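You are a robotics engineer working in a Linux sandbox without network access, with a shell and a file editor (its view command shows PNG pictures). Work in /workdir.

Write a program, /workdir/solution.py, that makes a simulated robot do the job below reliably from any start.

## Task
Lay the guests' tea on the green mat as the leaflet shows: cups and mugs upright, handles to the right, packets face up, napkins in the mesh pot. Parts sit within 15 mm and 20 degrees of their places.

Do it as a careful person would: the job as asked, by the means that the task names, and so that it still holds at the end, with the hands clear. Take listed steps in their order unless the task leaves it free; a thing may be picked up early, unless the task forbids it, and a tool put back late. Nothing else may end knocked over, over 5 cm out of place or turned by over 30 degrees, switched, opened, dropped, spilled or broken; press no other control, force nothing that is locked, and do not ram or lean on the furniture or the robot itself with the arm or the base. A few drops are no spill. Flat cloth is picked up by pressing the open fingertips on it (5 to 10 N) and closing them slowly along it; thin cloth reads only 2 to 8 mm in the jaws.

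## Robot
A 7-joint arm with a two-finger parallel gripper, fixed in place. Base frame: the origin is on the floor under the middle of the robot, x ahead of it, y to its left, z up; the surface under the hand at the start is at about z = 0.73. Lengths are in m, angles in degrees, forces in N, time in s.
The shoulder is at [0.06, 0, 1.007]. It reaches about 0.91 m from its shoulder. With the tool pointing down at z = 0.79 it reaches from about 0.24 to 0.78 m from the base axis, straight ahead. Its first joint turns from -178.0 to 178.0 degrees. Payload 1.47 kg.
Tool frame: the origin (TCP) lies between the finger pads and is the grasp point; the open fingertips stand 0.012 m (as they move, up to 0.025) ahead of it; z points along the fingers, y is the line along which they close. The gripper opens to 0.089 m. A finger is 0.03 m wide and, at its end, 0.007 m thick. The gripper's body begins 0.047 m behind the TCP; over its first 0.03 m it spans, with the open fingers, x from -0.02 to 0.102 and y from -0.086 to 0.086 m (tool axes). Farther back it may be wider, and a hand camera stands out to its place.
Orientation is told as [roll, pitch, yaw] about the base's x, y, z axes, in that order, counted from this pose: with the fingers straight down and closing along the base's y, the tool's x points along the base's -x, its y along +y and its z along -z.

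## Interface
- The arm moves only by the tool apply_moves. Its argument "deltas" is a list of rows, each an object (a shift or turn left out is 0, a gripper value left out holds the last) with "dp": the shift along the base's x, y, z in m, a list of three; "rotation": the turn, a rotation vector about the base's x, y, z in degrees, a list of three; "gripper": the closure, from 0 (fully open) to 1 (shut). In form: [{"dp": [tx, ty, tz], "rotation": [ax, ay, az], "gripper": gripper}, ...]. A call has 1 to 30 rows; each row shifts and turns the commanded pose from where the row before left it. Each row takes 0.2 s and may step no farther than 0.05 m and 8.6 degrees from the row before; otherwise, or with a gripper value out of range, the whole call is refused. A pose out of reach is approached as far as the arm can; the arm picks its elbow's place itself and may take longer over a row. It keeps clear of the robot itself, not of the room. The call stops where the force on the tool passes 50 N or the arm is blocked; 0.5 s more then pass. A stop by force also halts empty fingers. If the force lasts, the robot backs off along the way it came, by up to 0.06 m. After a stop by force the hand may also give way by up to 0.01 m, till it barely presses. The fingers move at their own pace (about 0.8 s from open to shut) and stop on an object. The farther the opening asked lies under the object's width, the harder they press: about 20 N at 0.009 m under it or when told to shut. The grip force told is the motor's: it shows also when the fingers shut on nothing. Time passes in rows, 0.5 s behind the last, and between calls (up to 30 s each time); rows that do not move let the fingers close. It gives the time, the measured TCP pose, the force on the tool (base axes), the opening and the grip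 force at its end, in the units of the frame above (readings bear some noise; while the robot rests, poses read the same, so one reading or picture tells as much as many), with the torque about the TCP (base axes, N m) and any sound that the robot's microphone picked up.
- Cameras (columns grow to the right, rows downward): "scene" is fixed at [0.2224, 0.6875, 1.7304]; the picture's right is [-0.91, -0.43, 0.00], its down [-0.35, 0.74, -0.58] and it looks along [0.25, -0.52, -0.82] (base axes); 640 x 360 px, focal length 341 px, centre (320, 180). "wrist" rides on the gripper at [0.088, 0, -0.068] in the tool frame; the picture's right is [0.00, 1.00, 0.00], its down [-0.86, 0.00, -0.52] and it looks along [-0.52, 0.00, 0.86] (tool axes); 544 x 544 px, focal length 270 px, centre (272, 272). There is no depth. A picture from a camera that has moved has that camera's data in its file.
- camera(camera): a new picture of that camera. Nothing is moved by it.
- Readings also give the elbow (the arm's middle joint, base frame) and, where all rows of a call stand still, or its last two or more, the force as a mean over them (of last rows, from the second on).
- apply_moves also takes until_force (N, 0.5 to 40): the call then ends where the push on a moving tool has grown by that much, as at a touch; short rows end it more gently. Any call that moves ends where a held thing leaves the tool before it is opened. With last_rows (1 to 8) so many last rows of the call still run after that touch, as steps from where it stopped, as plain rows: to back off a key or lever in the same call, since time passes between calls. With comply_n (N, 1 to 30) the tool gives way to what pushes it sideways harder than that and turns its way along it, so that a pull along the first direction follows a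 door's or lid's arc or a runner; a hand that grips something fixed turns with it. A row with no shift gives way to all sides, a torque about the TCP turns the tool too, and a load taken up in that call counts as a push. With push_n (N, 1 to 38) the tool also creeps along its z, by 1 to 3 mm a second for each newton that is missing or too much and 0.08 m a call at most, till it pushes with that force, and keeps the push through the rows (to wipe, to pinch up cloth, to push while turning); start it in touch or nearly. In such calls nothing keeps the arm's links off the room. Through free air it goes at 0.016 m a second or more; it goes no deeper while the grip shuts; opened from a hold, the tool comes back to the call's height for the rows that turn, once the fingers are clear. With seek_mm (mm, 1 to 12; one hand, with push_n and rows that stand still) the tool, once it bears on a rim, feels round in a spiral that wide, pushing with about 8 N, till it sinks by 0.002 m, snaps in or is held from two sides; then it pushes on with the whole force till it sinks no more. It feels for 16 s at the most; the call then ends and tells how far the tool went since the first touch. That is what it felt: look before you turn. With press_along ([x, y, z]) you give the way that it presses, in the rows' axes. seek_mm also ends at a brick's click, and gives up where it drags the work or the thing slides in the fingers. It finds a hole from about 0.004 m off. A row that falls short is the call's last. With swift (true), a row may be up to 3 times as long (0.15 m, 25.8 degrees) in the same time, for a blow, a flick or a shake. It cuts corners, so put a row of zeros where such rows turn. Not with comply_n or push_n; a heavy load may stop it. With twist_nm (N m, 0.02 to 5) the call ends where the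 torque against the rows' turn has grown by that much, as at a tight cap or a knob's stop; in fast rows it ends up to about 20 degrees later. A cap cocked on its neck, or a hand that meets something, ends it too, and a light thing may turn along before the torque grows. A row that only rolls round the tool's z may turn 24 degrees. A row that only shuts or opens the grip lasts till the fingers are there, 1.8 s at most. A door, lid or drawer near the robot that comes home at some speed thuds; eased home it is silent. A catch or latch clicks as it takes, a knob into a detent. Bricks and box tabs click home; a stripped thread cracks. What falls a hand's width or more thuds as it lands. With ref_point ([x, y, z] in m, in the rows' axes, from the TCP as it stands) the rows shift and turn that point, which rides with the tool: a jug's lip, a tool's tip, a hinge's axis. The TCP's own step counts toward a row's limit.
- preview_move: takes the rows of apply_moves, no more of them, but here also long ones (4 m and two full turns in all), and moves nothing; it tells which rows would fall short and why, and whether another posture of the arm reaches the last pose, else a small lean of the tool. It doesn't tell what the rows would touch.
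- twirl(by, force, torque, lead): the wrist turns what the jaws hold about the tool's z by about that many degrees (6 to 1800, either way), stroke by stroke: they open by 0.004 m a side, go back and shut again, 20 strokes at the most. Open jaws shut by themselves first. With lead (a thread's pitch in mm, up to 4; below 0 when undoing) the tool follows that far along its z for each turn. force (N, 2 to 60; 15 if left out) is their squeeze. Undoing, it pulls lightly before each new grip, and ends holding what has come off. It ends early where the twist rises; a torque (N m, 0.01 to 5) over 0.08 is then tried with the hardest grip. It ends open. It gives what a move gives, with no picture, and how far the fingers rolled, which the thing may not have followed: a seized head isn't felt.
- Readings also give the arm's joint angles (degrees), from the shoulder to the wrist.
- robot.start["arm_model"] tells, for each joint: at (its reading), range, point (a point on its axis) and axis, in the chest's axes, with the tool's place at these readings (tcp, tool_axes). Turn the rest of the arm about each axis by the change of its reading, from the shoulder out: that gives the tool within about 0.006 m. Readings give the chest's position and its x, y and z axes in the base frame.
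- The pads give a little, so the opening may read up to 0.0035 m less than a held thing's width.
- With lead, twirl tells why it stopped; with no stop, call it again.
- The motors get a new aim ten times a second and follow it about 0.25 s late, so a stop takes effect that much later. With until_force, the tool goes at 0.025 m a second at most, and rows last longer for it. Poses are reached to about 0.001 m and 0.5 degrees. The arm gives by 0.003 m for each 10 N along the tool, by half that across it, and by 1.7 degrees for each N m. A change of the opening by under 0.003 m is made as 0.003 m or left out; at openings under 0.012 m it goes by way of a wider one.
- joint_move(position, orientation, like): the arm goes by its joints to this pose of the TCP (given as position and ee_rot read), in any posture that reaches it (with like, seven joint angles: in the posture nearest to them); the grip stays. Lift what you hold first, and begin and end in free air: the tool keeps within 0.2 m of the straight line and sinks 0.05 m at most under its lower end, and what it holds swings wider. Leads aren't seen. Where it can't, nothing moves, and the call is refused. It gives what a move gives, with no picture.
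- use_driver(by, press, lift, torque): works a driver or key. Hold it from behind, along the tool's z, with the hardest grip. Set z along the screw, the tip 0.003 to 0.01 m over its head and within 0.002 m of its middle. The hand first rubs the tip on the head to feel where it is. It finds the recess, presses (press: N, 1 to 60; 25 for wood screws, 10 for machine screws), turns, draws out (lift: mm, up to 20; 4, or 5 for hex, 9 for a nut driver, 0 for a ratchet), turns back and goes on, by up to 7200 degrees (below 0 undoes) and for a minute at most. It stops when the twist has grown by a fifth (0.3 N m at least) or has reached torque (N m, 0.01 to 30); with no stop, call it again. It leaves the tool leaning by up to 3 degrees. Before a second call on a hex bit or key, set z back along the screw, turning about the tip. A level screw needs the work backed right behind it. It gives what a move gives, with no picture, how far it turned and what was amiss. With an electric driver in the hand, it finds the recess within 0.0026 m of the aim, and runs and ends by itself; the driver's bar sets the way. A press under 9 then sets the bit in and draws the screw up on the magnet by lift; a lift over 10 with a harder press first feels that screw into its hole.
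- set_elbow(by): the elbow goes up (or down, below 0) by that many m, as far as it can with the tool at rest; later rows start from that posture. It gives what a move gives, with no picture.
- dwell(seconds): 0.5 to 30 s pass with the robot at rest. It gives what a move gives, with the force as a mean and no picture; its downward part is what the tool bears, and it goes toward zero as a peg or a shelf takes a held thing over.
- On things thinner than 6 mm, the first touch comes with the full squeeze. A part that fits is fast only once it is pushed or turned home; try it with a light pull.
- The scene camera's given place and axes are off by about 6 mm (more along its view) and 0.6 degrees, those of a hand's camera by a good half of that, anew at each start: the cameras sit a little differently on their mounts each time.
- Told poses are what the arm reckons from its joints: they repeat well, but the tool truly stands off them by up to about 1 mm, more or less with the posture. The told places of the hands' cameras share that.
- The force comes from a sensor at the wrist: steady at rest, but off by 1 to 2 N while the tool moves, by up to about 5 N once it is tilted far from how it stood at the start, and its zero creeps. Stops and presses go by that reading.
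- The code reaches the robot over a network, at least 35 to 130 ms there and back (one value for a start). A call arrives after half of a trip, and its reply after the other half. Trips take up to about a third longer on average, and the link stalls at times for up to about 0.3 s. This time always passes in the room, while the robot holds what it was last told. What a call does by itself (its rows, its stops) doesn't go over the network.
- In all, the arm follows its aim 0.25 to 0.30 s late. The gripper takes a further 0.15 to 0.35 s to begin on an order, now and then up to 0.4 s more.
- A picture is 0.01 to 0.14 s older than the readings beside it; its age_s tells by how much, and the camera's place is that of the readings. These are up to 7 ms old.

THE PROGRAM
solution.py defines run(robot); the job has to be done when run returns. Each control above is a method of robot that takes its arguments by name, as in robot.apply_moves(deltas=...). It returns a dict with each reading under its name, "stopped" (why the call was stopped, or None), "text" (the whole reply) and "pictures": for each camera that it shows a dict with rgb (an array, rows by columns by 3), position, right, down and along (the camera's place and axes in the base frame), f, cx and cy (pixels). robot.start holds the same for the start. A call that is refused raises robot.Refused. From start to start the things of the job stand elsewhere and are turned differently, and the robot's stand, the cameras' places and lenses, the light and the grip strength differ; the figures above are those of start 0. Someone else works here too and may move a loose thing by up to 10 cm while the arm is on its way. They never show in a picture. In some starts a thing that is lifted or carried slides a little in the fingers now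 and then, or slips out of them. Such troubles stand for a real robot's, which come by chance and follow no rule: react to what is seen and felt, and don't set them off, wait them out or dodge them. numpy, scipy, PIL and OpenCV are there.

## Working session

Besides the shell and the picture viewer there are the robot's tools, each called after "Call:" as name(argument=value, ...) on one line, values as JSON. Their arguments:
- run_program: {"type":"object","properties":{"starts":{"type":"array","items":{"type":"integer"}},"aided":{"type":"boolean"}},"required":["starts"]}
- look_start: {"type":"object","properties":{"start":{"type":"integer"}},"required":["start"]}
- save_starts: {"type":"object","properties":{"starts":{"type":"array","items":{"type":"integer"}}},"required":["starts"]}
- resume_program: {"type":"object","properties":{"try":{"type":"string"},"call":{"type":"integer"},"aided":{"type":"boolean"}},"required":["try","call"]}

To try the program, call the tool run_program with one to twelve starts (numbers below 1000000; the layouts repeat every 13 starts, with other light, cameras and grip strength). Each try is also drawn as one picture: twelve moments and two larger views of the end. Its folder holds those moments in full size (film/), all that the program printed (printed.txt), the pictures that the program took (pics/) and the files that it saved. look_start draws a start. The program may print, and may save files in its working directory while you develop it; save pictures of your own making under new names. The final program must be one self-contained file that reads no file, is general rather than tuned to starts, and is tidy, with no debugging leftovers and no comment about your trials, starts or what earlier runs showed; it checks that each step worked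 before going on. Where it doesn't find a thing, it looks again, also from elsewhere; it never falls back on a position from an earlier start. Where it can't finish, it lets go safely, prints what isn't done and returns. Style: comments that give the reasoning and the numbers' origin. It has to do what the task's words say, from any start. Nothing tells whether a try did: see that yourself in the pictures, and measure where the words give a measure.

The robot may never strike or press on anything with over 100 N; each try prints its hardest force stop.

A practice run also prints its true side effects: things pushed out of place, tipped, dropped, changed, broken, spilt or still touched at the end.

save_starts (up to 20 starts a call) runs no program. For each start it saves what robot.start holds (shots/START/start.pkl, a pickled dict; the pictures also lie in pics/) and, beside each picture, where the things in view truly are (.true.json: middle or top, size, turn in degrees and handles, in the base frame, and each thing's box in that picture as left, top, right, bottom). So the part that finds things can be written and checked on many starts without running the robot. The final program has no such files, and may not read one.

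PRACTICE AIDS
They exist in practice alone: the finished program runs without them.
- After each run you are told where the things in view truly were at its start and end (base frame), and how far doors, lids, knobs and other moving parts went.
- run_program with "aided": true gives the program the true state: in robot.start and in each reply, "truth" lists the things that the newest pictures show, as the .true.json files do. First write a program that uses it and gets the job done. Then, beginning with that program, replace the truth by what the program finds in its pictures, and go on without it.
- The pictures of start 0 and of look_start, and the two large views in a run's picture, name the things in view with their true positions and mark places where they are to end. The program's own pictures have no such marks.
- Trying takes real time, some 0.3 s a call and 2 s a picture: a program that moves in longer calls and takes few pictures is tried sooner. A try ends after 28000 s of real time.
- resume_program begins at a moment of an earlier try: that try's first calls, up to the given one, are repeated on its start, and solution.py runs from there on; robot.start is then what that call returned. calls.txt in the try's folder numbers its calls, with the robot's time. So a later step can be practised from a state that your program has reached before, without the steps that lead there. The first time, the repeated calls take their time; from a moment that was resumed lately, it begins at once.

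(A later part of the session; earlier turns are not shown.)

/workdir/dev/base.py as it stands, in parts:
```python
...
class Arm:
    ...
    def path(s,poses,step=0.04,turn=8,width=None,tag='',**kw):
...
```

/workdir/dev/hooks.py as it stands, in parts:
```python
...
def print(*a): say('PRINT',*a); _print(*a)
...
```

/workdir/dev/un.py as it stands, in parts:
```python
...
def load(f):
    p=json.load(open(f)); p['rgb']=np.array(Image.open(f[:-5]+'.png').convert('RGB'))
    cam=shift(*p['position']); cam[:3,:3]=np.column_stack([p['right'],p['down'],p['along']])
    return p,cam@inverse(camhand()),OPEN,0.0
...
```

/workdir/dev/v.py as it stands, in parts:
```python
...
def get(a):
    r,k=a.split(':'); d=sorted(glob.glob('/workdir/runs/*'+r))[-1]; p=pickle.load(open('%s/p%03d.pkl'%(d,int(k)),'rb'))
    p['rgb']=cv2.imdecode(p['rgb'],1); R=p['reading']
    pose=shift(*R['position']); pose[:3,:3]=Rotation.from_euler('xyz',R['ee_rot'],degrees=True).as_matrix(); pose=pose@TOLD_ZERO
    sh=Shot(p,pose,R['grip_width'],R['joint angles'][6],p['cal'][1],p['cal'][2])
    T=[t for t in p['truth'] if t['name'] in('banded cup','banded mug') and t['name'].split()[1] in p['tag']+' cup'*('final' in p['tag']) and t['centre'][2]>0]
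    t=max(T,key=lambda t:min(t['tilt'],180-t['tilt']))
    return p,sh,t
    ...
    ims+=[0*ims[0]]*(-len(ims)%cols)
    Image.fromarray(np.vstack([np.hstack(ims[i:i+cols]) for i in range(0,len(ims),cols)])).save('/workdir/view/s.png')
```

```bash
cd /workdir && n=$(grep -n "FETCH spoon \[-0.034 -0.     0.025\] yaw -135" runs/050_start183/log.txt | cut -d: -f1); sed -n "$((n-12)),$((n+36))p" runs/050_start183/log.txt | cut -c1-190; python3 - <<'E'
import glob,pickle
for k in range(96,106):
    p=pickle.load(open('runs/050_start183/p%03d.pkl'%k,'rb'))
    print(k,p['tag'],p['reading']['position'],[(t['name'],t['centre'],t['tilt']) for t in p['truth'] if 'pot' in t['name']])
E
```

```text
  #943 apply n9 t1831 p[0.4462, -0.2185, 0.9005] F[-1.8, 0.2, -1.0] w0.0889/0 q[-48, -7, 17, 139, 13, 37, -42]  
  #944 set_e n0 t1832 p[0.4462, -0.2185, 0.9003] F[-1.7, 0.1, -0.9] w0.0889/0 q[-48, -7, 17, 139, 13, 37, -42]  
  #945 apply n8 t1834 p[0.4608, -0.0563, 0.8985] F[-1.5, 0.5, -1.1] w0.0889/0 q[-40, -18, 33, 148, 17, 34, -21]  
  #946 set_e n0 t1835 p[0.4609, -0.0564, 0.8986] F[-1.6, 0.1, -0.8] w0.0889/0 q[-40, -18, 32, 148, 17, 34, -21]  
  #947 apply n8 t1838 p[0.4731, 0.0722, 0.898] F[-1.5, 0.1, -0.9] w0.0889/0 q[-35, -19, 47, 148, 20, 31, -4]  
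  #948 set_e n0 t1839 p[0.4728, 0.072, 0.8979] F[-1.6, 0.0, -0.9] w0.0889/0 q[-21, -16, 33, 149, 11, 29, 3]  
  #949 pic 102 look spoon
  finds [(0.92, 0, '(0.108 0.042 0.000 177)')]
NOT THERE mug
  finds []
FACE False 0.28
LOOK spoon 0 (0.108 0.042 0.000 177) ERR [-2.1 -0.1] dyaw 1 tilt 0 foot 0.734
FETCH spoon [-0.034 -0.     0.025] yaw -135 lean 0
  #950 apply n1 g t1846 p[0.473, 0.072, 0.898] F[-1.6, 0.1, -0.8] w0.0472/0 q[-21, -16, 33, 149, 11, 29, 3]  
  #951 apply n9 t1850 p[0.525, 0.0306, 0.8686] F[-1.5, 0.2, -0.9] w0.0472/0 q[-22, 3, 24, 134, 7, 36, -24]  
  #952 set_e n0 t1850 p[0.525, 0.0305, 0.8687] F[-1.5, 0.2, -0.9] w0.0472/0 q[-22, 3, 24, 134, 7, 36, -24]  
  #953 apply n9 t1853 p[0.5674, 0.0759, 0.8389] F[-1.5, 0.1, -0.9] w0.0472/0 q[-14, 19, 24, 117, -11, 46, -26]  
  #954 set_e n0 t1854 p[0.5674, 0.076, 0.8387] F[-1.5, 0.1, -0.9] w0.0472/0 q[-14, 19, 24, 117, -11, 46, -26]  
  #955 pic 103 fetch spoon
  #956 apply n4 u t1857 p[0.5672, 0.076, 0.7768] F[-1.6, 0.3, -1.0] w0.0472/0 q[-12, 26, 21, 118, -15, 38, -23]  
  #957 apply n12 u t1860 p[0.5679, 0.076, 0.7576] F[-1.7, 0.3, -0.6] w0.0472/0 q[-11, 29, 20, 118, -17, 36, -22] stopped in row 12: the force on the tool changed by as much as was asked; the
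  #958 apply n1 t1861 p[0.5675, 0.0759, 0.7598] F[-1.6, 0.1, -0.9] w0.0472/0 q[-11, 29, 20, 118, -16, 36, -22]  
  #959 set_e n0 t1862 p[0.5676, 0.076, 0.7597] F[-1.6, 0.2, -0.9] w0.0472/0 q[-11, 29, 20, 118, -16, 36, -22]  
  #960 apply n1 g t1863 p[0.5675, 0.0759, 0.7603] F[-1.4, 0.4, -0.8] w0.0086/28 q[-11, 29, 20, 118, -16, 36, -22]  
DELIVER (-0.113 -0.413 -0.004 45)
  #961 apply n10 t1867 p[0.4637, -0.0184, 0.8087] F[-1.5, 0.2, -1.3] w0.0086/28 q[-19, 4, 16, 142, -2, 34, -6]  
  #962 set_e n0 t1868 p[0.4639, -0.018, 0.8086] F[-1.6, 0.2, -1.3] w0.0086/27 q[-19, 4, 16, 142, -2, 34, -6]  
  #963 apply n9 t1870 p[0.4686, -0.1756, 0.809] F[-1.6, 0.2, -1.2] w0.0086/28 q[-28, 10, 5, 134, -1, 36, 1]  
  #964 apply n9 t1873 p[0.4565, -0.3784, 0.797] F[-1.6, 0.3, -1.3] w0.0086/28 q[-39, 28, -5, 110, 4, 43, 15]  
  #965 apply n9 t1876 p[0.2923, -0.4035, 0.7787] F[-1.6, 0.2, -1.3] w0.0086/28 q[-45, 18, -15, 130, 9, 33, 23]  
  #966 apply n1 u t1877 p[0.2923, -0.4042, 0.7718] F[-1.3, -0.1, -0.4] w0.0086/28 q[-45, 19, -14, 129, 9, 32, 23] stopped in row 1: the force on the tool changed by as much as was asked; the
  #967 apply n1 g t1878 p[0.2922, -0.4042, 0.7718] F[-1.6, 0.2, -0.9] w0.0137/0 q[-45, 19, -14, 129, 9, 32, 23]  
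  #968 apply n4 t1880 p[0.2919, -0.4034, 0.8318] F[-1.9, -0.2, -1.6] w0.0137/0 q[-44, 11, -17, 128, 5, 41, 26]  
  #969 set_e n0 t1881 p[0.292, -0.4035, 0.8316] F[-1.6, -0.1, -1.2] w0.0137/0 q[-44, 11, -17, 128, 5, 41, 26]  
  #970 apply n1 g t1882 p[0.292, -0.4035, 0.8315] F[-1.6, 0.1, -1.1] w0.0889/0 q[-44, 11, -17, 128, 5, 41, 26]  
  #971 apply n7 t1885 p[0.3099, -0.3514, 0.8659] F[-1.6, 0.0, -1.1] w0.0889/0 q[-38, -2, -15, 139, -8, 37, 43]  
  #972 set_e n0 t1886 p[0.3098, -0.3518, 0.8657] F[-1.8, -0.1, -1.0] w0.0889/0 q[-38, -2, -15, 139, -8, 37, 43]  
  #973 apply n6 t1887 p[0.3151, -0.3123, 0.894] F[-1.7, 0.1, -1.2] w0.0889/0 q[-38, -14, -10, 148, -22, 36, 59]  
  #974 pic 104 look spoon
  finds [(0.93, 0, '(-0.139 -0.402 -0.004 92)'), (0.62, 0, '(-0.137 -0.423 -0.004 88)')]
NOT THERE pot
  finds []
FACE False 0.18
LOOK spoon 0 (-0.139 -0.402 -0.004 92) ERR [-0.8  0.4] dyaw 1 tilt 0 foot 0.730
FETCH spoon [-0.008  0.     0.025] yaw 0 lean 0
  #975 apply n1 g t1893 p[0.3151, -0.3125, 0.894] F[-1.7, 0.1, -1.2] w0.0212/0 q[-38, -14, -10, 148, -22, 36, 59]  
  #976 apply n11 t1896 p[0.3099, -0.3248, 0.8837] F[-1.7, 0.0, -1.2] w0.0212/0 q[-34, -10, -15, 146, -21, 37, 25]  
  #977 set_e n0 t1897 p[0.3099, -0.3249, 0.8838] F[-1.8, 0.1, -1.1] w0.0212/0 q[-34, -10, -15, 146, -21, 37, 25]  
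  #978 apply n11 t1900 p[0.3042, -0.3378, 0.8725] F[-1.7, 0.2, -1.1] w0.0212/0 q[-31, -7, -21, 143, -17, 37, -14]  
96 look pot [0.3454, -0.2586, 0.9341] [('small mesh pot', [0.414, -0.258, 0.774], 0)]
97 look spoon [0.4716, 0.0715, 0.8979] [('small mesh pot', [0.414, -0.258, 0.774], 0)]
98 look spoon [0.4474, 0.0752, 0.8116] [('small mesh pot', [0.414, -0.258, 0.774], 0)]
99 look orange packet [0.4435, 0.1101, 0.9058] [('small mesh pot', [0.414, -0.258, 0.774], 0)]
100 fetch orange packet [0.5523, 0.1191, 0.8411] [('small mesh pot', [0.414, -0.258, 0.774], 0)]
101 look orange packet [0.4174, -0.3789, 0.9015] [('small mesh pot', [0.414, -0.258, 0.774], 0)]
102 look spoon [0.4728, 0.072, 0.8979] [('small mesh pot', [0.414, -0.258, 0.774], 0)]
103 fetch spoon [0.5674, 0.076, 0.8387] [('small mesh pot', [0.414, -0.258, 0.774], 0)]
104 look spoon [0.3151, -0.3123, 0.894] [('small mesh pot', [0.244, -0.354, 0.774], 0)]
105 fetch spoon [0.2915, -0.3756, 0.8367] [('small mesh pot', [0.244, -0.377, 0.781], 14)]
```

```bash
cd /workdir && cat src/6_room.py; cat src/2_arm.py
```

```text
# ---------------------------------------------------------------------------- the room

class Room:
    """What is known of the table: the mat, the parts, fixed obstacles and where it is bare."""

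    STEP = 0.003

    def __init__(self, mat):
        self.mat, self.parts = mat, setting(mat)
        self.table = mat[2, 3] - MAT_THICKNESS
        # The robot's own foot and column.
        self.fixtures = [Solid(shift(0.06, 0, 0.9), 0.085, 0.2), Solid(shift(0.03, 0, 0.4), 0.15, 0.15, 0.35)]
        self.axes = mat[:3, :2]
        self.cells = grid(mat @ shift(0.1, 0.1, -MAT_THICKNESS), 0.5, 0.8, self.STEP)
        self.on_mat = self.off_mat(self.cells) < 0.008
        self.votes = np.zeros(self.on_mat.shape)
        self._measure()

    def off_mat(self, points):
        """How far points lie outside the mat's edge, below zero inside."""
        return (np.abs(apply(inverse(self.mat), points)[..., :2]) - MAT_HALF).max(axis=-1)

    def move_mat(self, mat):
        """Takes note that the mat has been shifted, with all that lies on it."""
        change = mat @ inverse(self.mat)
        for part in self.parts:
            part.place = change @ part.place
            if part.pose is not None and self.off_mat(part.pose[:3, 3]) < 0:
                part.pose = change @ part.pose
        self.mat = mat
        self.on_mat = self.off_mat(self.cells) < 0.008
        self._measure()

    def surface(self, points):
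        return self.table + MAT_THICKNESS * (self.off_mat(points) < 0)

    def solids(self, but=None):
        known = [part for part in self.parts if part.pose is not None and part is not but]
        return self.fixtures + [solid for part in known for solid in part.solids()]

    def found(self):
        return [part for part in self.parts if not part.lost]

    def in_the_way(self, part):
        """A part, not laid yet, that lies on the part's place or too near it for the fingers, or None."""
        final, target = part.shapes[0], part.target()
        for other in self.found():
            if other is part or other.laid() or part.laid():
                continue
            gaps = [solid.distance(apply(target, final.balls[:, :3])).min() for solid in other.solids()]
            gaps += [solid.moved(target).distance(apply(other.pose, other.shape.balls[:, :3])).min()
                     for solid in final.solids]
            if min(gaps) < 0.018:
                return other
        return None

    def movable(self, part):
        """The other parts that can be taken away without harm to it or to one that they bear."""
        bearers = [other.base for other in self.parts if other is part or other.laid()]
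        return [other for other in self.found() if other is not part and other not in bearers]

    def clashes(self, part, shape, pose):
        """The other parts that are known to be where this one would be."""
        def covers(shape, pose, other):
            # A spoon that lies raised is seen up to 15 mm off, differently from each side.
            inside = min(solid.moved(pose).distance(other[:3, 3] + 0.005 * Z) for solid in shape.solids) < 0.003
            return inside or apart(pose, other) < 0.018

        others = [other for other in self.found() if other is not part and {shape, other.shape} not in NESTED]
        return [other for other in others if covers(shape, pose, other.pose) or covers(other.shape, other.pose, pose)]

    def hidden(self, eye, points, solids):
        return np.any([solid.hides(eye, points) for solid in solids], axis=0)

    def note(self, shot):
        """Marks the table bare or not, wherever the picture shows it from steeply above."""
        colours, eye = shot.sample(self.cells), shot.pose[:3, 3]
        seen = np.isfinite(colours[..., 0]) & (unit(eye - self.cells)[..., 2] > 0.72)
        covered = np.zeros_like(seen)
        covered[seen] = self.hidden(eye, self.cells[seen], self.solids())
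        covered = ndimage.binary_dilation(covered, iterations=3)
        seen[seen] = ~self.hidden(eye, self.cells[seen], self.fixtures)
        wood = likeness(ndimage.median_filter(np.nan_to_num(colours), (3, 3, 1)), WOOD) > 0.5
        # Glare can hide wood in one picture, so a vote against it counts less.
        votes = np.where(self.on_mat | wood, 1.0, -0.6) * (seen & ~covered)
        # Under a part, the table is guessed to be as it is next to it.
        votes += 0.5 * ndimage.gaussian_filter(votes, 6) * (seen & covered)
        self.votes = np.clip(self.votes + votes, -1.5, 1.5)
        self._measure()

    def _measure(self):
        # Specks of under 15 mm are glare or shade. Brown patches of under 100 cm2 may lie beyond the table.
        bare = ndimage.binary_closing(self.on_mat | (self.votes > 0), np.ones((5, 5)))
        regions, _ = ndimage.label(ndimage.binary_opening(bare, np.ones((7, 7))))
        top = (regions > 0) & (np.bincount(regions.ravel())[regions] * self.STEP ** 2 > 0.01)
        hull = cv2.convexHull(np.argwhere(top)[:, ::-1].astype(np.int32))
        self.top = cv2.fillConvexPoly(np.zeros(top.shape, np.uint8), hull, 1) > 0
        self.inland = self.STEP * ndimage.distance_transform_edt(self.top)
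        bare &= self.top
        self.free = self.STEP * ndimage.distance_transform_edt(bare)
        clutter = self.top & ~bare
        self.uncluttered = self.STEP * (ndimage.distance_transform_edt(~clutter)
                                        - ndimage.distance_transform_edt(clutter))

    def lookup(self, field, points):
        index = (points - self.cells[0, 0]) @ self.axes / self.STEP
        return ndimage.map_coordinates(field, np.moveaxis(index, -1, 0), order=1, mode="nearest")

    def add_wall(self):
        """The wall stands on the table's far edge: the nearest line behind the mat with no table beyond."""
        points = self.cells[self.top]
        lines = [self.mat @ turn(Z, yaw) for yaw in range(-30, 31)]
        depths = [apply(inverse(line), points)[:, 0].max() for line in lines]
        best = np.argmin(depths / np.cos(np.radians(range(-30, 31))))
        self.fixtures.append(Solid(lines[best] @ shift(depths[best] + 0.1), 0.1, 1.5, 1.5))

    def gap(self, balls, but=None, most=0.05):
        """The least distance from each row of balls to the solids, as far as it is under most."""
        centres, radii = balls[..., :3], balls[..., 3]
        middles = centres.mean(axis=1)
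        spans = (norm(centres - middles[:, None]) + radii).max(axis=1)
        gaps = np.full(len(balls), most)
        for solid in self.solids(but):
            near = solid.distance(middles) - spans < gaps
            if near.any():
                gaps[near] = np.minimum(gaps[near], (solid.distance(centres[near]) - radii[near]).min(axis=1))
        return gaps

    def headroom(self, balls):
        """The same for the table top, and for what else lies on it, taken as 18 mm high like the tray."""
        centres, radii = balls[..., :3], balls[..., 3]
        over = centres[..., 2] - self.surface(centres) - radii
        beside = self.lookup(self.uncluttered, centres) - radii
        return over.min(axis=1), np.maximum(over - 0.018, beside).min(axis=1)
# ---------------------------------------------------------------------------- the arm

OPEN = 0.089
DOWN = turn(X, 180)             # fingers down, with the camera's side of the hand toward +x
TOLD_ZERO = turn(Y, 180)        # the pose from which the robot counts its orientation
CAMERA_PLACE = np.array([0.088, 0.0, -0.068])


def finger_swing(width):
    """The angle (rad) of the 55 mm links that carry the fingers, as seen in the pictures."""
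    return np.arcsin((width / 2 - 0.009) / 0.055)


def finger_reach(width):
    """How far the fingertips stand ahead of the TCP: 12 mm when open, 25 mm when shut."""
    return 0.055 * np.cos(finger_swing(width)) - 0.030


def hand_at(point, yaw=0.0, tilt=0.0, roll=0.0):
    """A tool pose whose camera side faces yaw. A tilt above zero raises the camera side."""
    return shift(*point) @ turn(Z, yaw) @ DOWN @ turn(Y, tilt) @ turn(X, roll)


def finger_balls(width):
    """Balls (x, y, z, radius) in the tool frame that fill both pads."""
    tip, pad = finger_reach(width), width / 2
    balls = [(x, pad + 0.0035, tip - back, 0.0035) for back in (0.0035, 0.009) for x in (-0.0115, 0, 0.0115)]
    balls += [(x, pad + 0.006, tip - back, 0.006) for back in (0.018, 0.027, 0.036) for x in (-0.009, 0, 0.009)]
    return np.vstack([balls, np.array(balls) * (1, -1, 1, 1)])


def knuckle_balls(width):
    """Balls that fill the links between the pads and the gripper's body."""
    tip, pad = finger_reach(width), width / 2
    balls = [(x, pad + out, tip - back, 0.008)
             for out, back in ((0.009, 0.046), (0.017, 0.054), (0.026, 0.061)) for x in (-0.005, 0.005)]
    root = np.array([0, 0.035, -0.091])
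    bend = root + turn(X, np.degrees(finger_swing(OPEN) - finger_swing(width)))[:3, :3] @ (0, 0.044, 0.019)
    pivot = np.array([0, pad + 0.026, tip - 0.061])
    balls += [(*point, 0.007) for point in (bend, (bend + pivot) / 2, (2 * bend + root) / 3)]
    return np.vstack([balls, np.array(balls) * (1, -1, 1, 1)])


# The gripper's body, the flange, the camera on its strut and the plug opposite it.
BODY_BALLS = np.array(
    [(x, y, -0.058, 0.011) for x in (-0.017, 0, 0.017) for y in np.linspace(-0.04, 0.04, 5)]
    + [(0, y, -0.085, 0.034) for y in (-0.02, 0, 0.02)] + [(0, y, -0.122, 0.039) for y in (-0.015, 0.015)]
    + [(0, 0, z, 0.043) for z in (-0.155, -0.185, -0.215)] + [(0, 0, -0.255, 0.052)]
    + [(0.094, 0, -0.080, 0.022), (0.062, 0, -0.105, 0.014), (-0.045, 0, -0.102, 0.022)])


class Kinematics:
    """The arm's model from robot.start, solved for many poses at once."""

    def __init__(self, start):
        model = start["arm_model"]
        chest = np.eye(4)
        chest[:3, :3], chest[:3, 3] = np.transpose(start["chest axes"]), start["chest position"]
        self.zero = np.array(model["at"])
        # 6 degrees in reserve, since the arm's own choice of elbow differs a little from ours.
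        self.low, self.high = np.transpose(model["range"]) + np.array([[6.0], [-6.0]])
        self.points = apply(chest, model["point"])
        self.axes = unit(np.array(model["axis"]) @ chest[:3, :3].T)
        self.tool = np.eye(4)
        self.tool[:3, :3], self.tool[:3, 3] = np.transpose(model["tool_axes"]), model["tcp"]
        self.tool = chest @ self.tool
        self.shoulder = self.points[1]

    def forward(self, joints):
        """The tool's poses, with a point on each joint's axis and that axis."""
        chain = np.tile(np.eye(4), (len(joints), 1, 1))
        points, axes = [], []
        for point, axis, angle in zip(self.points, self.axes, np.radians(joints - self.zero).T):
            points.append(chain[:, :3, :3] @ point + chain[:, :3, 3])
            axes.append(chain[:, :3, :3] @ axis)
            link = np.tile(np.eye(4), (len(joints), 1, 1))
            link[:, :3, :3] = Rotation.from_rotvec(angle[:, None] * axis).as_matrix()
            link[:, :3, 3] = point - link[:, :3, :3] @ point
            chain = chain @ link
        return chain @ self.tool, np.stack(points, axis=1), np.stack(axes, axis=1)

    def refine(self, poses, joints, rounds):
        """Damped least squares that draws the elbow upright. Gives the joints and which hit."""
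        for _ in range(rounds):
            tools, points, axes = self.forward(joints)
            twist = Rotation.from_matrix(poses[:, :3, :3] @ np.swapaxes(tools[:, :3, :3], 1, 2)).as_rotvec()
            error = np.hstack([poses[:, :3, 3] - tools[:, :3, 3], 0.25 * twist])
            rates = np.concatenate([np.cross(axes, tools[:, None, :3, 3] - points), 0.25 * axes], axis=2)
            pull = np.zeros_like(joints)
            pull[:, 2] = -0.1 * np.radians(joints[:, 2])
            rest = error - np.einsum("nji,nj->ni", rates, pull)
            solved = np.linalg.solve(np.swapaxes(rates, 1, 2) @ rates + 1e-4 * np.eye(6), rest[..., None])
            step = np.degrees(pull + (rates @ solved)[..., 0])
            step *= np.minimum(1, 20 / (np.abs(step).max(axis=1, keepdims=True) + 1e-9))
            joints = np.clip(joints + step, self.low, self.high)
        return joints, norm(error) < 0.001

    def solve(self, poses):
        """Joints in the plain posture: the elbow up, the arm swung toward the wrist."""
        joints = np.tile([0.0, 0, 0, 100, 0, 78, 0], (len(poses), 1))
        joints[:, 0] = bearing(poses[:, :3, 3] - 0.2 * poses[:, :3, 2] - self.shoulder)
        joints[:, 6] = wrap(joints[:, 0] - yaw_of(poses))
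        joints, hit = self.refine(poses, np.clip(joints, self.low, self.high), 22)
        # A nearly straight elbow is slow and soft, a forearm rolled far over is a dead end, and
        # at a nearly straight wrist the arm flips into other postures.
        return joints, hit & (joints[:, 3] > 27) & (np.abs(joints[:, 4]) < 115) & (joints[:, 5] > 20)

    @staticmethod
    def unwound(joints):
        """The same posture, without the half turn that the first and third joint may have made against each other."""
        if abs(joints[2]) < 90:
            return joints
        return np.r_[wrap(joints[0] + 180), -joints[1], wrap(joints[2] + 180), joints[3:]]

    def wrist_balls(self, joints):
        """Balls (n, m, 4) that fill the wrist's housing and the forearm."""
        _, points, axes = self.forward(joints)
        wrist = points[:, 5]
        centres = [wrist + 0.035 * axes[:, 5], wrist - 0.035 * axes[:, 5]]
        centres += [wrist - back * axes[:, 4] for back in (0.0, 0.06, 0.12, 0.18, 0.24)]
        radii = np.tile([[0.05]] * 2 + [[0.06]] * 5, (len(joints), 1, 1))
        return np.concatenate([np.stack(centres, axis=1), radii], axis=2)


def yaw_of(poses):
    """Where the camera side of a tool pose faces, once its lean is taken out."""
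    return np.degrees(np.arctan2(poses[..., 1, 0] + poses[..., 0, 1], poses[..., 0, 0] - poses[..., 1, 1]))


def blend(start, end, spin=None, count=1, step=0.02):
    """At least count poses from start to end, at most a step and 7 degrees apart.

    The hand turns about z by spin, or else the short way round, while its lean changes evenly.
    """
    yaws = yaw_of(start), yaw_of(end)
    spin = wrap(yaws[1] - yaws[0]) if spin is None else spin
    leans = [Rotation.from_matrix((turn(Z, -yaw) @ pose @ DOWN)[:3, :3]).as_rotvec(degrees=True)
             for yaw, pose in zip(yaws, (start, end))]
    way = end[:3, 3] - start[:3, 3]
    count = max(count, int(max(norm(way) / step, (abs(spin) + norm(leans[1] - leans[0])) / 7)) + 1)
    return np.array([shift(*(start[:3, 3] + part * way)) @ turn(Z, yaws[0] + part * spin)
                     @ turn(leans[0] + part * (leans[1] - leans[0]), 1.0) @ DOWN
                     for part in np.arange(1, count + 1) / count])


class Arm:
    """Sends moves, and keeps the commanded pose, from which the robot counts its rows."""

    def __init__(self, robot):
        self.robot = robot
        self.kinematics = Kinematics(robot.start)
        self._read(robot.start)
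        self.aim = self.pose

    def _read(self, reply):
        self.pose = shift(*reply["position"])
        self.pose[:3, :3] = Rotation.from_euler("xyz", reply["ee_rot"], degrees=True).as_matrix()
        self.pose = self.pose @ TOLD_ZERO
        self.joints = np.array(reply["joint angles"])
        self.width, self.squeeze = reply["grip_width"], reply["grasp_force"]
        if reply["stopped"]:
            self.aim = self.pose
        return reply["stopped"]

    def _call(self, control, **arguments):
        try:
            return self._read(control(**arguments))
        except self.robot.Refused as refusal:
            self.aim = self.pose
            raise Mishap(f"the robot refused a move ({refusal})") from refusal

    def follow(self, poses, touch=None):
        """Goes through the poses, one row each. With touch (N) it ends at a contact.

        Returns why the robot stopped, or None.
        """
        options = {} if touch is None else {"until_force": touch}
        for stretch in np.array_split(poses, -(-len(poses) // (30 if touch else 12))):
            rows = []
            for pose in stretch:
                # The robot reads a row to 0.1 mm and 0.01 degrees, so the rest is carried over to the next.
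                origin = self.aim[:3, 3]
                step = (pose[:3, 3] - origin).round(4)
                rotation = Rotation.from_matrix(pose[:3, :3] @ self.aim[:3, :3].T).as_rotvec(degrees=True).round(2)
                rows.append({"dp": step.tolist(), "rotation": rotation.tolist()})
                self.aim = shift(*origin + step) @ turn(rotation, 1.0) @ shift(*-origin) @ self.aim
            stopped = self._call(self.robot.apply_moves, deltas=rows, **options)
            # On long moves the elbow drifts sideways, which the plans do not foresee.
            if not stopped and touch is None and abs(self.joints[2]) > 15:
                stopped = self._call(self.robot.set_elbow, by=0.3)
            if stopped:
                return stopped
        # Poses are reached to about 1 mm and 0.5 degrees, so far more means that it fell short.
        if norm(self.pose[:3, 3] - self.aim[:3, 3]) > 0.006 or angle_between(self.pose, self.aim) > 3:
            self.aim = self.pose
            return "it fell short"
        return None

    def go(self, pose, touch=None):
        return self.follow(blend(self.aim, pose), touch)

    def drag(self, way, force):
        """Shifts the hand slowly by a level way while it presses down with the force, and lifts it off.

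        It ends early if something catches.
        """
        rows = [{"dp": [0, 0, 0]}] * 4 + [{"dp": (way / 26).tolist()}] * 26
        self._call(self.robot.apply_moves, deltas=rows, push_n=force, press_along=[0, 0, -1], until_force=4 * force)
        self._call(self.robot.apply_moves, deltas=[{"dp": [0, 0, 0.01]}] * 2)
        self.aim = self.pose

    def grip(self, width):
        closure = float(np.clip(1 - width / OPEN, 0, 1))
        self._call(self.robot.apply_moves, deltas=[{"gripper": closure}])

    def change_posture(self, pose):
        """Goes to the pose by the joints, into the plain posture. Only for free air."""
        joints, _ = self.kinematics.solve(pose[None])
        angles = Rotation.from_matrix((pose @ inverse(TOLD_ZERO))[:3, :3]).as_euler("xyz", degrees=True)
        self._call(self.robot.joint_move, position=pose[:3, 3].tolist(), orientation=angles.tolist(),
                   like=joints[0].tolist())
        self.aim = self.pose
```

```bash
cd /workdir && for s in 172 173 181; do grep -n "pic .* look \(napkins\|pot\|cup\)" runs/050_start$s/log.txt | awk '{print $4,$6}' | tr '\n' ';' | cut -c1-900; echo; done; grep -v "  #" runs/050_start173/log.txt | grep -v "finds\|FACE\|NOT THERE" | awk '/LOOK pot 0 \(-0.044 0.007/{f=1} f{print; n++} n>45{exit}' | cut -c1-120
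```

```text
53 cup;56 cup;57 cup;59 cup;61 cup;62 cup;64 cup;66 cup;68 cup;69 cup;71 cup;73 cup;85 pot;87 pot;88 napkins;90 napkins;91 napkins;92 napkins;93 napkins;94 napkins;141 napkins;142 cup;144 napkins;145 napkins;148 napkins;149 napkins;150 napkins;151 napkins;153 napkins;154 napkins;155 napkins;156 napkins;158 napkins;159 napkins;160 napkins;161 napkins;162 napkins;165 napkins;166 napkins;167 napkins;168 napkins;169 napkins;172 napkins;173 napkins;174 napkins;175 napkins;176 napkins;179 napkins;180 napkins;181 napkins;182 napkins;183 napkins;191 cup;193 cup;195 cup;196 cup;198 cup;200 cup;216 napkins;217 napkins;218 napkins;219 napkins;220 napkins;223 napkins;224 napkins;225 napkins;226 napkins;227 napkins;229 napkins;230 napkins;231 napkins;232 napkins;233 napkins;247 napkins;248 napkins;249 napkins;250 napkins;251 napkins;252 napkins;253 napkins;254 napkins;255 napkins;256 napkins;257 napk

50 cup;52 cup;53 cup;55 cup;56 cup;58 cup;59 cup;61 cup;62 cup;64 cup;66 cup;67 cup;68 cup;70 cup;78 cup;87 cup;89 cup;91 cup;93 cup;94 cup;95 cup;97 cup;101 cup;103 cup;105 cup;106 cup;107 cup;109 cup;120 cup;123 cup;127 pot;129 pot;130 pot;131 pot;133 pot;135 pot;136 pot;138 pot;140 pot;141 napkins;143 napkins;145 napkins;147 napkins;149 napkins;156 napkins;158 napkins;159 cup;160 cup;161 cup;162 cup;163 cup;171 cup;173 cup;174 cup;175 pot;177 cup;179 cup;181 cup;183 cup;184 cup;185 cup;187 cup;189 cup;191 cup;192 cup;194 cup;196 cup;198 napkins;199 napkins;200 napkins;201 napkins;202 napkins;203 pot;205 pot;207 pot;209 pot;210 pot;211 pot;212 pot;213 pot;215 pot;216 pot;217 pot;218 pot;222 pot;223 pot;224 pot;225 pot;226 pot;227 pot;228 pot;229 pot;232 pot;233 pot;234 pot;235 pot;

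57 cup;59 cup;61 cup;66 cup;68 cup;69 cup;72 cup;74 cup;75 cup;77 cup;78 cup;79 cup;81 cup;82 cup;84 cup;85 cup;86 cup;87 cup;88 cup;91 cup;92 cup;93 cup;94 cup;95 cup;97 cup;98 cup;99 cup;100 cup;101 cup;103 cup;104 cup;105 cup;106 cup;107 cup;116 pot;118 pot;119 napkins;121 napkins;

LOOK pot 0 (-0.044 0.007 0.000 -0) ERR [-0.3 -0.8] dyaw 0 tilt 0 foot 0.734
FETCH pot [0.    0.    0.073] yaw 180 lean 30
DELIVER (0.079 -0.413 -0.004 90)
DROP pot 26 51 (-0.017 -0.189 0.069 -111)
PRINT mishap fetch pot | forced drop 91
LOOK cup 3 (-0.067 -0.111 0.005 -175) ERR [  3.1 -10.5] dyaw 74 tilt 59 foot 0.711
FETCH cup [ 0.    -0.     0.044] yaw 180 lean 0
DELIVER (-0.041 -0.389 -0.004 -150)
LOOK cup 3 (-0.045 -0.387 -0.004 -157) ERR [  6.4 -10. ] dyaw 63 tilt 59 foot 0.697
FETCH cup [0.005 0.    0.043] yaw -0 lean 20
PRINT mishap fetch cup | it is no longer where it was
LOOK cup 3 (-0.045 -0.384 -0.004 -156) ERR [ 5.6 -6.9] dyaw 64 tilt 59 foot 0.697
FETCH cup [0.006 0.005 0.042] yaw -23 lean 33
PRINT mishap fetch cup | it is no longer where it was
LOOK cup 3 (-0.044 -0.386 -0.004 -160) ERR [ 6.5 -9.7] dyaw 61 tilt 59 foot 0.697
FETCH cup [0.006 0.005 0.042] yaw 157 lean 33
DELIVER (-0.064 -0.402 0.011 -150)
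DROP cup 11 23 (-0.043 -0.390 0.058 -159)
PRINT mishap fetch cup | forced drop 48
LOOK cup 2 (-0.063 -0.325 -0.004 123) ERR [-2.8 19.4] dyaw -91 tilt 88 foot 0.706
FETCH cup [-0.02   0.     0.043] yaw -90 lean 0
DELIVER (-0.017 -0.389 -0.004 60)
LOOK cup 2 (-0.019 -0.389 -0.004 66) ERR [15.6 10.5] dyaw -84 tilt 88 foot 0.706
FETCH cup [-0.01   0.     0.046] yaw -0 lean 30
DELIVER (-0.003 -0.364 0.043 -57)
LOOK cup 0 (-0.017 -0.389 -0.004 120) ERR [ 0.4 -1. ] dyaw -2 tilt 0 foot 0.730
FETCH cup [0.    0.    0.044] yaw 0 lean 0
DELIVER (-0.075 -0.109 0.005 -90)
DROP cup 16 36 (-0.096 -0.294 0.035 31)
PRINT mishap fetch cup | forced drop 41
LOOK cup 2 (-0.155 -0.333 -0.004 -149) ERR [-14.9 -10.9] dyaw 178 tilt 88 foot 0.728
FETCH cup [-0.01   0.     0.046] yaw -0 lean 30
DELIVER (-0.003 -0.364 0.043 -57)
LOOK cup 0 (-0.015 -0.386 -0.004 -117) ERR [-0.6 -1.3] dyaw 2 tilt 0 foot 0.730
FETCH cup [0.    0.    0.044] yaw 0 lean 0
DELIVER (-0.075 -0.109 0.005 -90)
LOOK cup 0 (-0.075 -0.110 0.005 -90) ERR [-0.4 -1.4] dyaw 2 tilt 0 foot 0.738
LOOK mug 0 (0.088 -0.152 0.000 -87) ERR [-0.4 -1.5] dyaw -0 tilt 0 foot 0.734
PRINT mishap look napkins | it is not to be seen
LOOK pot 0 (-0.006 -0.214 -0.004 -0) ERR [ 0.7 -6.3] dyaw 0 tilt 11 foot 0.728
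FETCH pot [0.    0.    0.073] yaw 0 lean 0
PRINT mishap fetch pot | the fingers met something
LOOK pot 0 (-0.006 -0.217 -0.004 -0) ERR [-0.1 -9. ] dyaw 0 tilt 11 foot 0.728
FETCH pot [0.    0.    0.073] yaw -30 lean 0
PRINT mishap fetch pot | the fingers met something
LOOK pot 0 (-0.006 -0.216 -0.004 -0) ERR [ 0.4 -8.5] dyaw 0 tilt 11 foot 0.728
```

```bash
cd /workdir && cat > /tmp/sp.py <<'E'
import sys,glob,pickle; sys.path.insert(0,'/workdir')
from core import *
from PIL import Image
ims=[]
for a in sys.argv[2:]:
    r,k=a.split(':'); d=sorted(glob.glob('/workdir/runs/*'+r))[-1]; p=pickle.load(open('%s/p%03d.pkl'%(d,int(k)),'rb'))
    rgb=cv2.imdecode(p['rgb'],1)[30:430,72:472].copy(); cv2.putText(rgb,a,(3,14),0,.5,(255,255,0),1); ims.append(rgb)
    for t in p['truth']:
        if sys.argv[1] in t['name']: print(a,p['tag'],{k:v for k,v in t.items() if k not in('box','size')})
ims+=[0*ims[0]]*(-len(ims)%min(4,len(ims)))
c=min(4,len(ims))
Image.fromarray(np.vstack([np.hstack(ims[i:i+c]) for i in range(0,len(ims),c)])).save('/workdir/view/s.png')
E
python3 /tmp/sp.py zzz 050_start172:91 050_start172:94 050_start172:168 050_start173:141 050_start173:145 050_start173:156 050_start173:216 050_start181:104;  grep -v "  #" runs/050_start173/log.txt | grep -v "finds\|FACE\|NOT THERE" | awk '/LOOK pot 0 \(-0.047 -0.001/{f=1} f{print; n++} n>32{exit}' | cut -c1-120
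```

```text
LOOK pot 0 (-0.047 -0.001 0.000 -0) ERR [-0.8 -1.1] dyaw 0 tilt 0 foot 0.734
LOOK napkins 1 (0.294 -0.313 -0.004 -63) ERR [ 0.1 -1.4] dyaw 0 tilt 90 foot 0.730
FETCH napkins [0.    0.    0.024] yaw 0 lean 0
DELIVER (0.031 -0.413 -0.004 0)
DROP napkins 13 23 (0.169 -0.399 0.019 -28)
PRINT mishap fetch napkins | forced drop 85
LOOK napkins 1 (0.167 -0.400 -0.004 152) ERR [-0.6 -0.8] dyaw -0 tilt 90 foot 0.730
FETCH napkins [-0.    -0.     0.024] yaw 180 lean 0
DELIVER (0.055 -0.413 -0.004 -180)
LOOK napkins 1 (0.054 -0.415 -0.004 -180) ERR [-0.3 -0.8] dyaw 0 tilt 90 foot 0.730
FETCH napkins [ 0.056 -0.     0.028] yaw 180 lean 45
DELIVER (-0.056 -0.001 0.063 180)
DROP napkins 23 39 (-0.030 -0.175 0.069 -180)
PRINT mishap fetch napkins | forced drop 97
LOOK napkins 1 (-0.067 -0.189 0.000 -5) ERR [-1.5 -2.2] dyaw 0 tilt 89 foot 0.734
DRAW napkins False
FETCH napkins [ 0.03  -0.003  0.027] yaw -35 lean 15
DELIVER (-0.065 -0.317 -0.004 0)
DROP napkins 7 13 (-0.062 -0.232 0.028 -3)
PRINT mishap fetch napkins | forced drop 87
LOOK napkins 1 (-0.069 -0.210 0.000 142) ERR [-1.1 -1. ] dyaw 0 tilt 93 foot 0.730
FETCH napkins [-0.026 -0.     0.027] yaw 180 lean 15
DELIVER (-0.065 -0.341 -0.004 -135)
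LOOK saucer 0 (-0.059 -0.079 0.000 -0) ERR [ 1.3 -0.9] dyaw 0 tilt 0 foot 0.734
FETCH saucer [-0.044  0.044  0.03 ] yaw 45 lean 45
PRINT mishap fetch saucer | it is no longer where it was
LOOK saucer 0 (-0.059 -0.079 0.000 -0) ERR [ 0.8 -1.2] dyaw 0 tilt 0 foot 0.734
FETCH saucer [-0.044  0.044  0.03 ] yaw -135 lean 45
DELIVER (0.031 -0.413 -0.004 135)
LOOK saucer 0 (0.031 -0.415 -0.004 -0) ERR [-1.3 -0.8] dyaw 0 tilt 0 foot 0.730
LOOK napkins 1 (-0.065 -0.341 -0.004 45) ERR [-0.4 -0.6] dyaw 0 tilt 90 foot 0.730
FETCH napkins [ 0.056 -0.     0.028] yaw 180 lean 45
DELIVER (-0.052 0.008 0.063 180)
```

View /workdir/view/s.png

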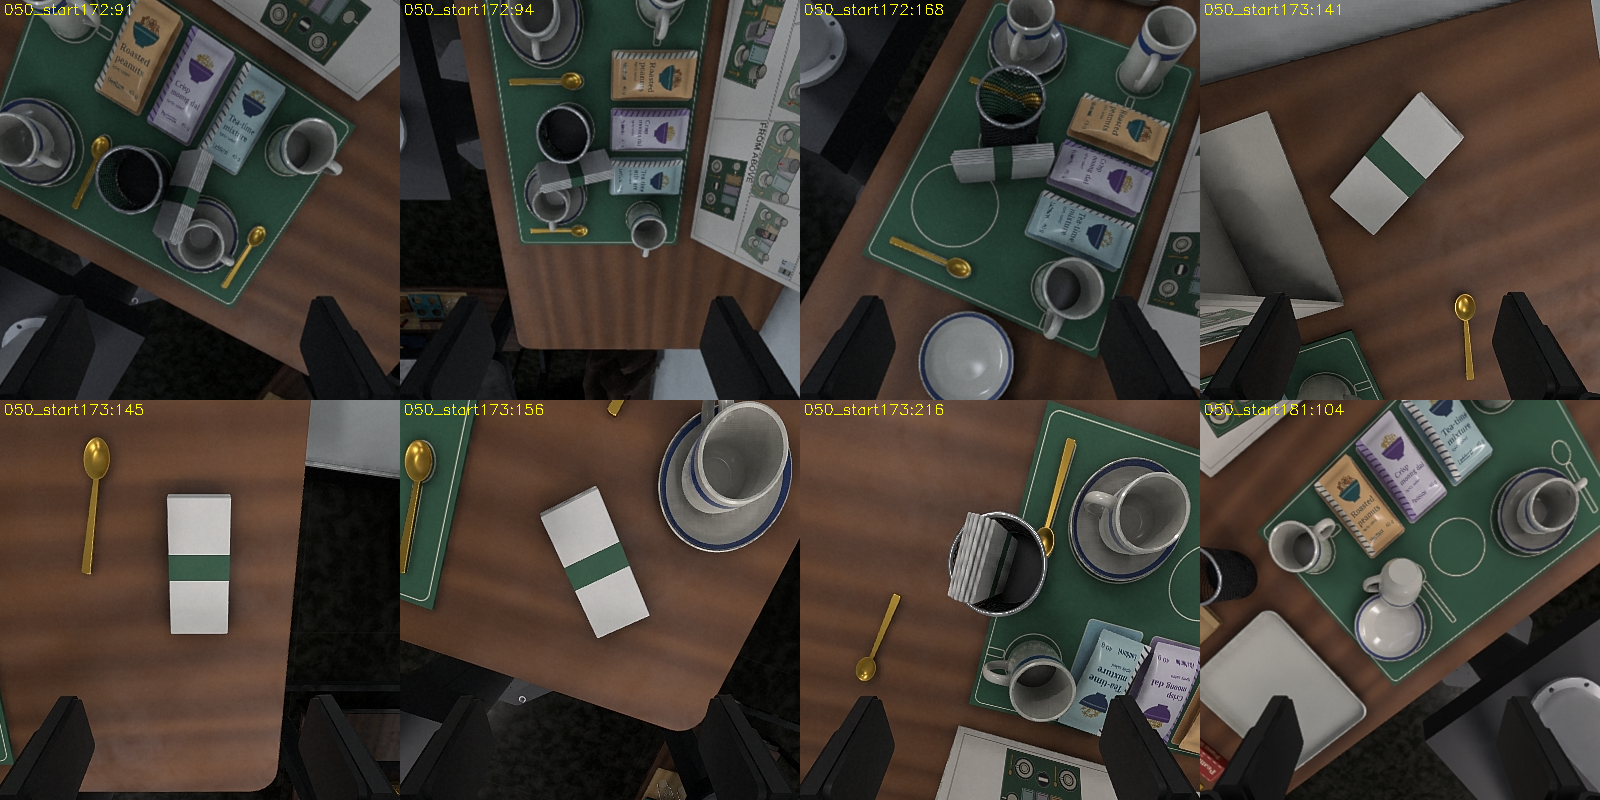

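```bash
cd /workdir && cat src/4_finding.py; sed -n 1,70p src/1_geometry.py | grep -n "def \|^[A-Z]"; cat dev/hooks.py | head -120
```

```text
# ---------------------------------------------------------------------------- finding things

# Colours as ranges (low, high), from pictures of the things in light and in shade.
WHITE = (-1.15, -0.06, -0.05), (0.6, 0.07, 0.10)
SHADED_WHITE = (-3.0, -0.08, -0.08), (0.6, 0.09, 0.16)
BLACK = (-4.0, -0.15, -0.15), (-1.5, 0.30, 0.22)
MESH = (-4.0, -0.15, -0.15), (-1.3, 0.18, 0.18)
WOOD = (-1.9, 0.27, 0.12), (-0.9, 0.40, 0.33)
BRASS = (-1.6, 0.05, 0.58), (0.0, 0.36, 1.5)
GREEN = (-1.6, -0.52, 0.10), (-0.7, -0.28, 0.27)
BAND_BLUE = (-2.3, -0.70, -1.0), (-0.4, 0.02, -0.14)


def likeness(colours, wanted):
    """1 within the wanted range, falling to 0 a little outside."""
    excess = np.maximum(np.float32(wanted[0]) - colours, colours - np.float32(wanted[1]))
    return np.clip(1 - (excess / np.float32((0.25, 0.05, 0.05))).max(axis=-1), 0, 1)


class Mark:
    """Something to be seen on a thing: n groups of k probes (k, n, 3) in its frame, and a test of their colours."""

    def __init__(self, probes, test):
        self.probes, self.test = np.array(probes, float), test

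    def score(self, shot, poses):
        """How well the mark shows, from 0 to 1, with the thing at each of the poses."""
        points = apply(poses, self.probes.reshape(-1, 3))
        answers = self.test(shot.sample(points).reshape(len(poses), *self.probes.shape))
        # A third of it may be out of sight for free.
        return np.nansum(answers, axis=1) / np.maximum(np.isfinite(answers).sum(axis=1), 0.67 * self.probes.shape[1])


def patch(points, colour):
    """Points of a given colour."""
    return Mark([points], lambda colours: likeness(colours[:, 0], colour))


def trace(points, colour):
    """Points of which at least one has a given colour."""
    return Mark(points[:, None], lambda colours: likeness(colours, colour).max(axis=1))


def contrast(inner, outer, step):
    """All the inner probes stand out from all the outer ones; step is a clear difference in colour."""
    weights = np.float32(step / (step @ step))

    def test(colours):
        values = colours @ weights
        return np.tanh(np.maximum(values[:, :len(inner)].min(axis=1) - values[:, len(inner):].max(axis=1), 0))

    return Mark([*inner, *outer], test)


def even(points, others):
    """Pairs of points that are equally light, as on one flat face."""
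    return Mark([points, others], lambda colours: 1 - ramp(np.abs((colours[:, 0] - colours[:, 1]) @ LIGHT), 0.05, 0.15))


def edge(line, step, gap=0.0018):
    """An outline, running anticlockwise, whose inside stands out from its outside."""
    points, outward = line[0], unit(np.cross(line[1], Z))
    return contrast([points - gap * outward], [points + gap * outward], step)


def border(line, gap=0.0018):
    """An outline across which the colour changes either way, and more than it does along it."""
    points, along, outward = line[0], gap * line[1], gap * unit(np.cross(line[1], Z))

    def test(colours):
        over, beside = (norm((colours[:, k] - colours[:, k + 1]) * np.float32((1, 2, 2))) for k in (0, 2))
        return np.tanh(np.maximum(over - beside, 0) / 0.05)

    return Mark([points - outward, points + outward, points - along - outward, points + along - outward], test)


def ridge(line, step, gap, inner=(0,)):
    """A line that stands out from what lies on both sides of it, at each of the inner offsets."""
    points, across = line[0], unit(np.cross(line[1], Z))
    return contrast([points + off * across for off in inner], [points - gap * across, points + gap * across], step)


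def ring(radius, z, count=24):
    points = circle(radius, z, count)
    return points, unit(np.cross(Z, points))


def arch(radius, x, z):
    """A line over the top of a cylinder that lies along x with its axis at z."""
    angles = np.radians(np.linspace(-55, 55, 9))
    return np.column_stack([np.full(9, x), radius * np.sin(angles), z + radius * np.cos(angles)]), np.tile(Y, (9, 1))


def upright_poses(points, yaws):
    poses = np.tile(np.eye(4), (len(points), 1, 1))
    poses[:, :3, :3] = Rotation.from_rotvec(np.outer(yaws, Z), degrees=True).as_matrix()
    poses[:, :3, 3] = points
    return poses


def rate(marks, shot, poses):
    """The geometric mean of the marks' scores, so that none may be missing."""
    return np.exp(np.mean([np.log(mark.score(shot, poses) + 0.01) for mark in marks], axis=0))


def polish(shape, shot, pose, marks=None):
    """Climbs from a pose to the one near it that fits the marks best. Returns its score and that pose."""
    steps = np.array(list(itertools.product((0, -1, 1), (0, -1, 1), (0, -1, 1) if shape.marks else (0,))))
    for size in (2, 1, 0.5, 0.25):
        for _ in range(6):
            poses = pose @ upright_poses(0.001 * size * steps * (1, 1, 0), 1.5 * size * steps[:, 2])
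            scores = rate(marks or shape.round_marks + shape.marks, shot, poses)
            pose = poses[scores.argmax()]
            if scores.argmax() == 0:
                break
    return scores.max(), pose


def search(shape, shot, points, yaws=range(0, 360, 6)):
    """Tries the shape at the points (3 mm apart) and turns. Gives a list of (score, pose).

    Marks that look alike from all sides thin out the points before the turns are tried.
    """
    def sift(poses, scores, marks):
        for mark in marks:
            if len(poses):
                answers = mark.score(shot, poses)
                poses, scores = poses[answers > 0.15], (scores * answers)[answers > 0.15]
        best = np.argsort(-scores)[:1500]
        return poses[best], scores[best]

    poses, scores = sift(upright_poses(points, np.zeros(len(points))), np.ones(len(points)), shape.round_marks)
    if shape.marks:
        turns = np.array([turn(Z, yaw) for yaw in yaws])
        poses, _ = sift((poses[:, None] @ turns).reshape(-1, 4, 4), np.repeat(scores, len(turns)), shape.marks)
    found = []
    while len(poses) and len(found) < 6:
        found.append(polish(shape, shot, poses[0]))
        poses = poses[norm(poses[:, :3, 3] - poses[0, :3, 3]) > 0.02]
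    return found
4:The scene camera finds the mat roughly. The hand camera is then calibrated on the mat's
9:Lengths are in m and angles in degrees. Poses are 4 x 4 matrices in the base frame. The
20:X, Y, Z = np.eye(3)
29:def shift(x=0.0, y=0.0, z=0.0):
35:def turn(axis, angle):
41:def nudge(values):
46:def inverse(pose):
50:def apply(pose, points):
55:def carried(poses, balls):
60:def norm(vectors):
64:def unit(vectors):
68:def wrap(angle):
_print=print
def print(*a): say('PRINT',*a); _print(*a)
def _ix(p,sh): return (p.shapes+[sh]).index(sh)
_NAMES={'mug':'banded mug','cup':'banded cup','saucer':'banded saucer','spoon':'brass spoon','pot':'small mesh pot','napkins':'napkin bundle'}
def _true(job,part,near=None):
    n=_NAMES.get(part.name,part.name.replace(' packet',' snack packet')); near=part.pose[:3,3] if near is None else near
    c=[t for t in job.robot.truth or [] if t['name']==n]
    return min(c,key=lambda t:norm(np.array(t['centre'])[:2]-near[:2])) if c else None
def _cmp(job,part):
    t=_true(job,part)
    if t is None: return ''
    y=t['yaw']+(90 if 'packet' in part.name or 'napkin' in part.name else 0); c=np.array(t['centre'],float)
    if part.name in('cup','mug') and t['tilt']%180<20: c[:2]-=np.array([np.cos(np.radians(y)),np.sin(np.radians(y))])*(t['size'][0]-.058)/2
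    k=360/part.shape.period
    return 'ERR %s dyaw %.0f tilt %s foot %.3f'%(np.round(1000*(part.pose[:2,3]-c[:2]),1),wrap(k*(bearing(part.pose[:,0])-y))/k if k<3 else 0,t['tilt'],t['foot_top_z'][0])
def _uv(job,p): q=inverse(job.room.mat)@p; return '(%.3f %.3f %.3f %.0f)'%(*q[:3,3],bearing(q[:,0]))
def _hook(cls,name,before=None,after=None):
    if not hasattr(cls,name): return
    f=getattr(cls,name)
    def g(s,*a,**k):
        if before: before(s,*a,**k)
        t=_time.process_time(); r=f(s,*a,**k); _T[name]=_T.get(name,0)+_time.process_time()-t
        if after: after(s,r,*a,**k)
        return r
    setattr(cls,name,g)
_T={}
def _tag(t): return lambda s,*a,**k:setattr(s.robot,'tag',t+(' '+a[0].name if a and isinstance(a[0],Part) else ''))
_hook(Job,'survey',_tag('survey'),lambda s,r:[say('FOUND',p.name,p.pose is not None and (_uv(s,p.pose),_ix(p,p.shape))) for p in s.room.parts]+[say('FIX',[_uv(s,f.pose) for f in s.room.fixtures[2:]])])
_hook(Job,'hunt',_tag('hunt'),lambda s,r,p:setattr(s.robot,'tag','look '+p.name))
_hook(Job,'look',_tag('look'),lambda s,r,p,*a,**k:say('LOOK',p.name,_ix(p,p.shape),_uv(s,p.pose),_cmp(s,p)))
_hook(Job,'finds',None,lambda s,r,p,*a,**k:s.robot.tag!='survey' and say('  finds',[(round(float(x[0]),2),_ix(p,x[1]),_uv(s,x[2])) for x in r][:4]))
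_hook(Job,'fetch',lambda s,p,g,h:(_tag('fetch')(s,p),say('FETCH',p.name,np.round(h[:3,3],3),'yaw %.0f lean %.0f'%(yaw_of(h),np.degrees(np.arccos(-h[2,2]))))))
_hook(Job,'deliver',lambda s,t,*a,**k:say('DELIVER',_uv(s,t)))
for _n in('strain','route','views','transfer','free_spots'): _hook(Planner,_n)
_hook(Room,'note')
_hook(Job,'recover',lambda s:print('mishap',s.robot.tag,'|',str(__import__('sys').exc_info()[1])[:60]))
_hook(Job,'still_there',None,lambda s,r,p,*a:r or say('NOT THERE',p.name))
_hook(Job,'draw',None,lambda s,r,p:say('DRAW',p.name,r))
_hook(Job,'view',lambda s,pt,d,p=None,*a:p is None and setattr(s.robot,'tag','final'))
_touch=Job.touch
def _t(s,goal,force):
    if s.held and DEV_PICS: s.robot.tag='held '+s.held[0].name; s.robot.note=dict(hand=s.held[2],shape=(s.held[0].shapes+[s.held[0].shape]).index(s.held[0].shape)); s.picture()
    return _touch(s,goal,force)
Job.touch=_t
def _sz(s,p,g,h):
    if DEV_PICS: s.robot.tag='at '+p.name; s.robot.note=dict(hand=h,shape=(p.shapes+[p.shape]).index(p.shape)); s.picture()
_hook(Job,'seize',_sz)
_shoot=Job.picture
def _p(s): s.robot.cal=(s.room.mat if s.room else None,s.errors,s.tint); return _shoot(s)
Job.picture=_p
DEV_PICS=False
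_run=run
def run(robot):
    R=Rec(robot)
    try: _run(R)
    except Exception: say(_tb.format_exc()); _print(_tb.format_exc()[-600:])
    say('CPU',{k:round(v,1) for k,v in _T.items()},round(_time.process_time()))
_hook(Job,'face_down',None,lambda s,r,p,sh:say('FACE',r,round(float(rim_light(sh,p.pose)),2)))
_hook(Room,'move_mat',None,lambda s,r,m:say('MAT MOVED',np.round(m[:3,3],4),round(bearing(m[:,0]),1)))
_hook(Arm,'change_posture',lambda s,p:say('POSTURE',s.joints.round()))
_rc=Job.recover; _dn=[0]
def _rc2(s):
    if 'no grip' in str(__import__('sys').exc_info()[1]) and _dn[0]<12:
        r=s.room; _dn[0]+=1
        _pk.dump(dict(mat=r.mat,fix=[(f.pose,f.half) for f in r.fixtures],votes=r.votes,cells=r.cells,tag=s.robot.tag,parts=[((p.shapes+p.shapes[0].propped+[FACE_DOWN]).index(p.shape),p.pose,p.lost,p.tried,p.parked) for p in r.parts],q=s.arm.joints,aim=s.arm.aim),open('room%03d.pkl'%s.robot.n,'wb'))
    _rc(s)
Job.recover=_rc2
```

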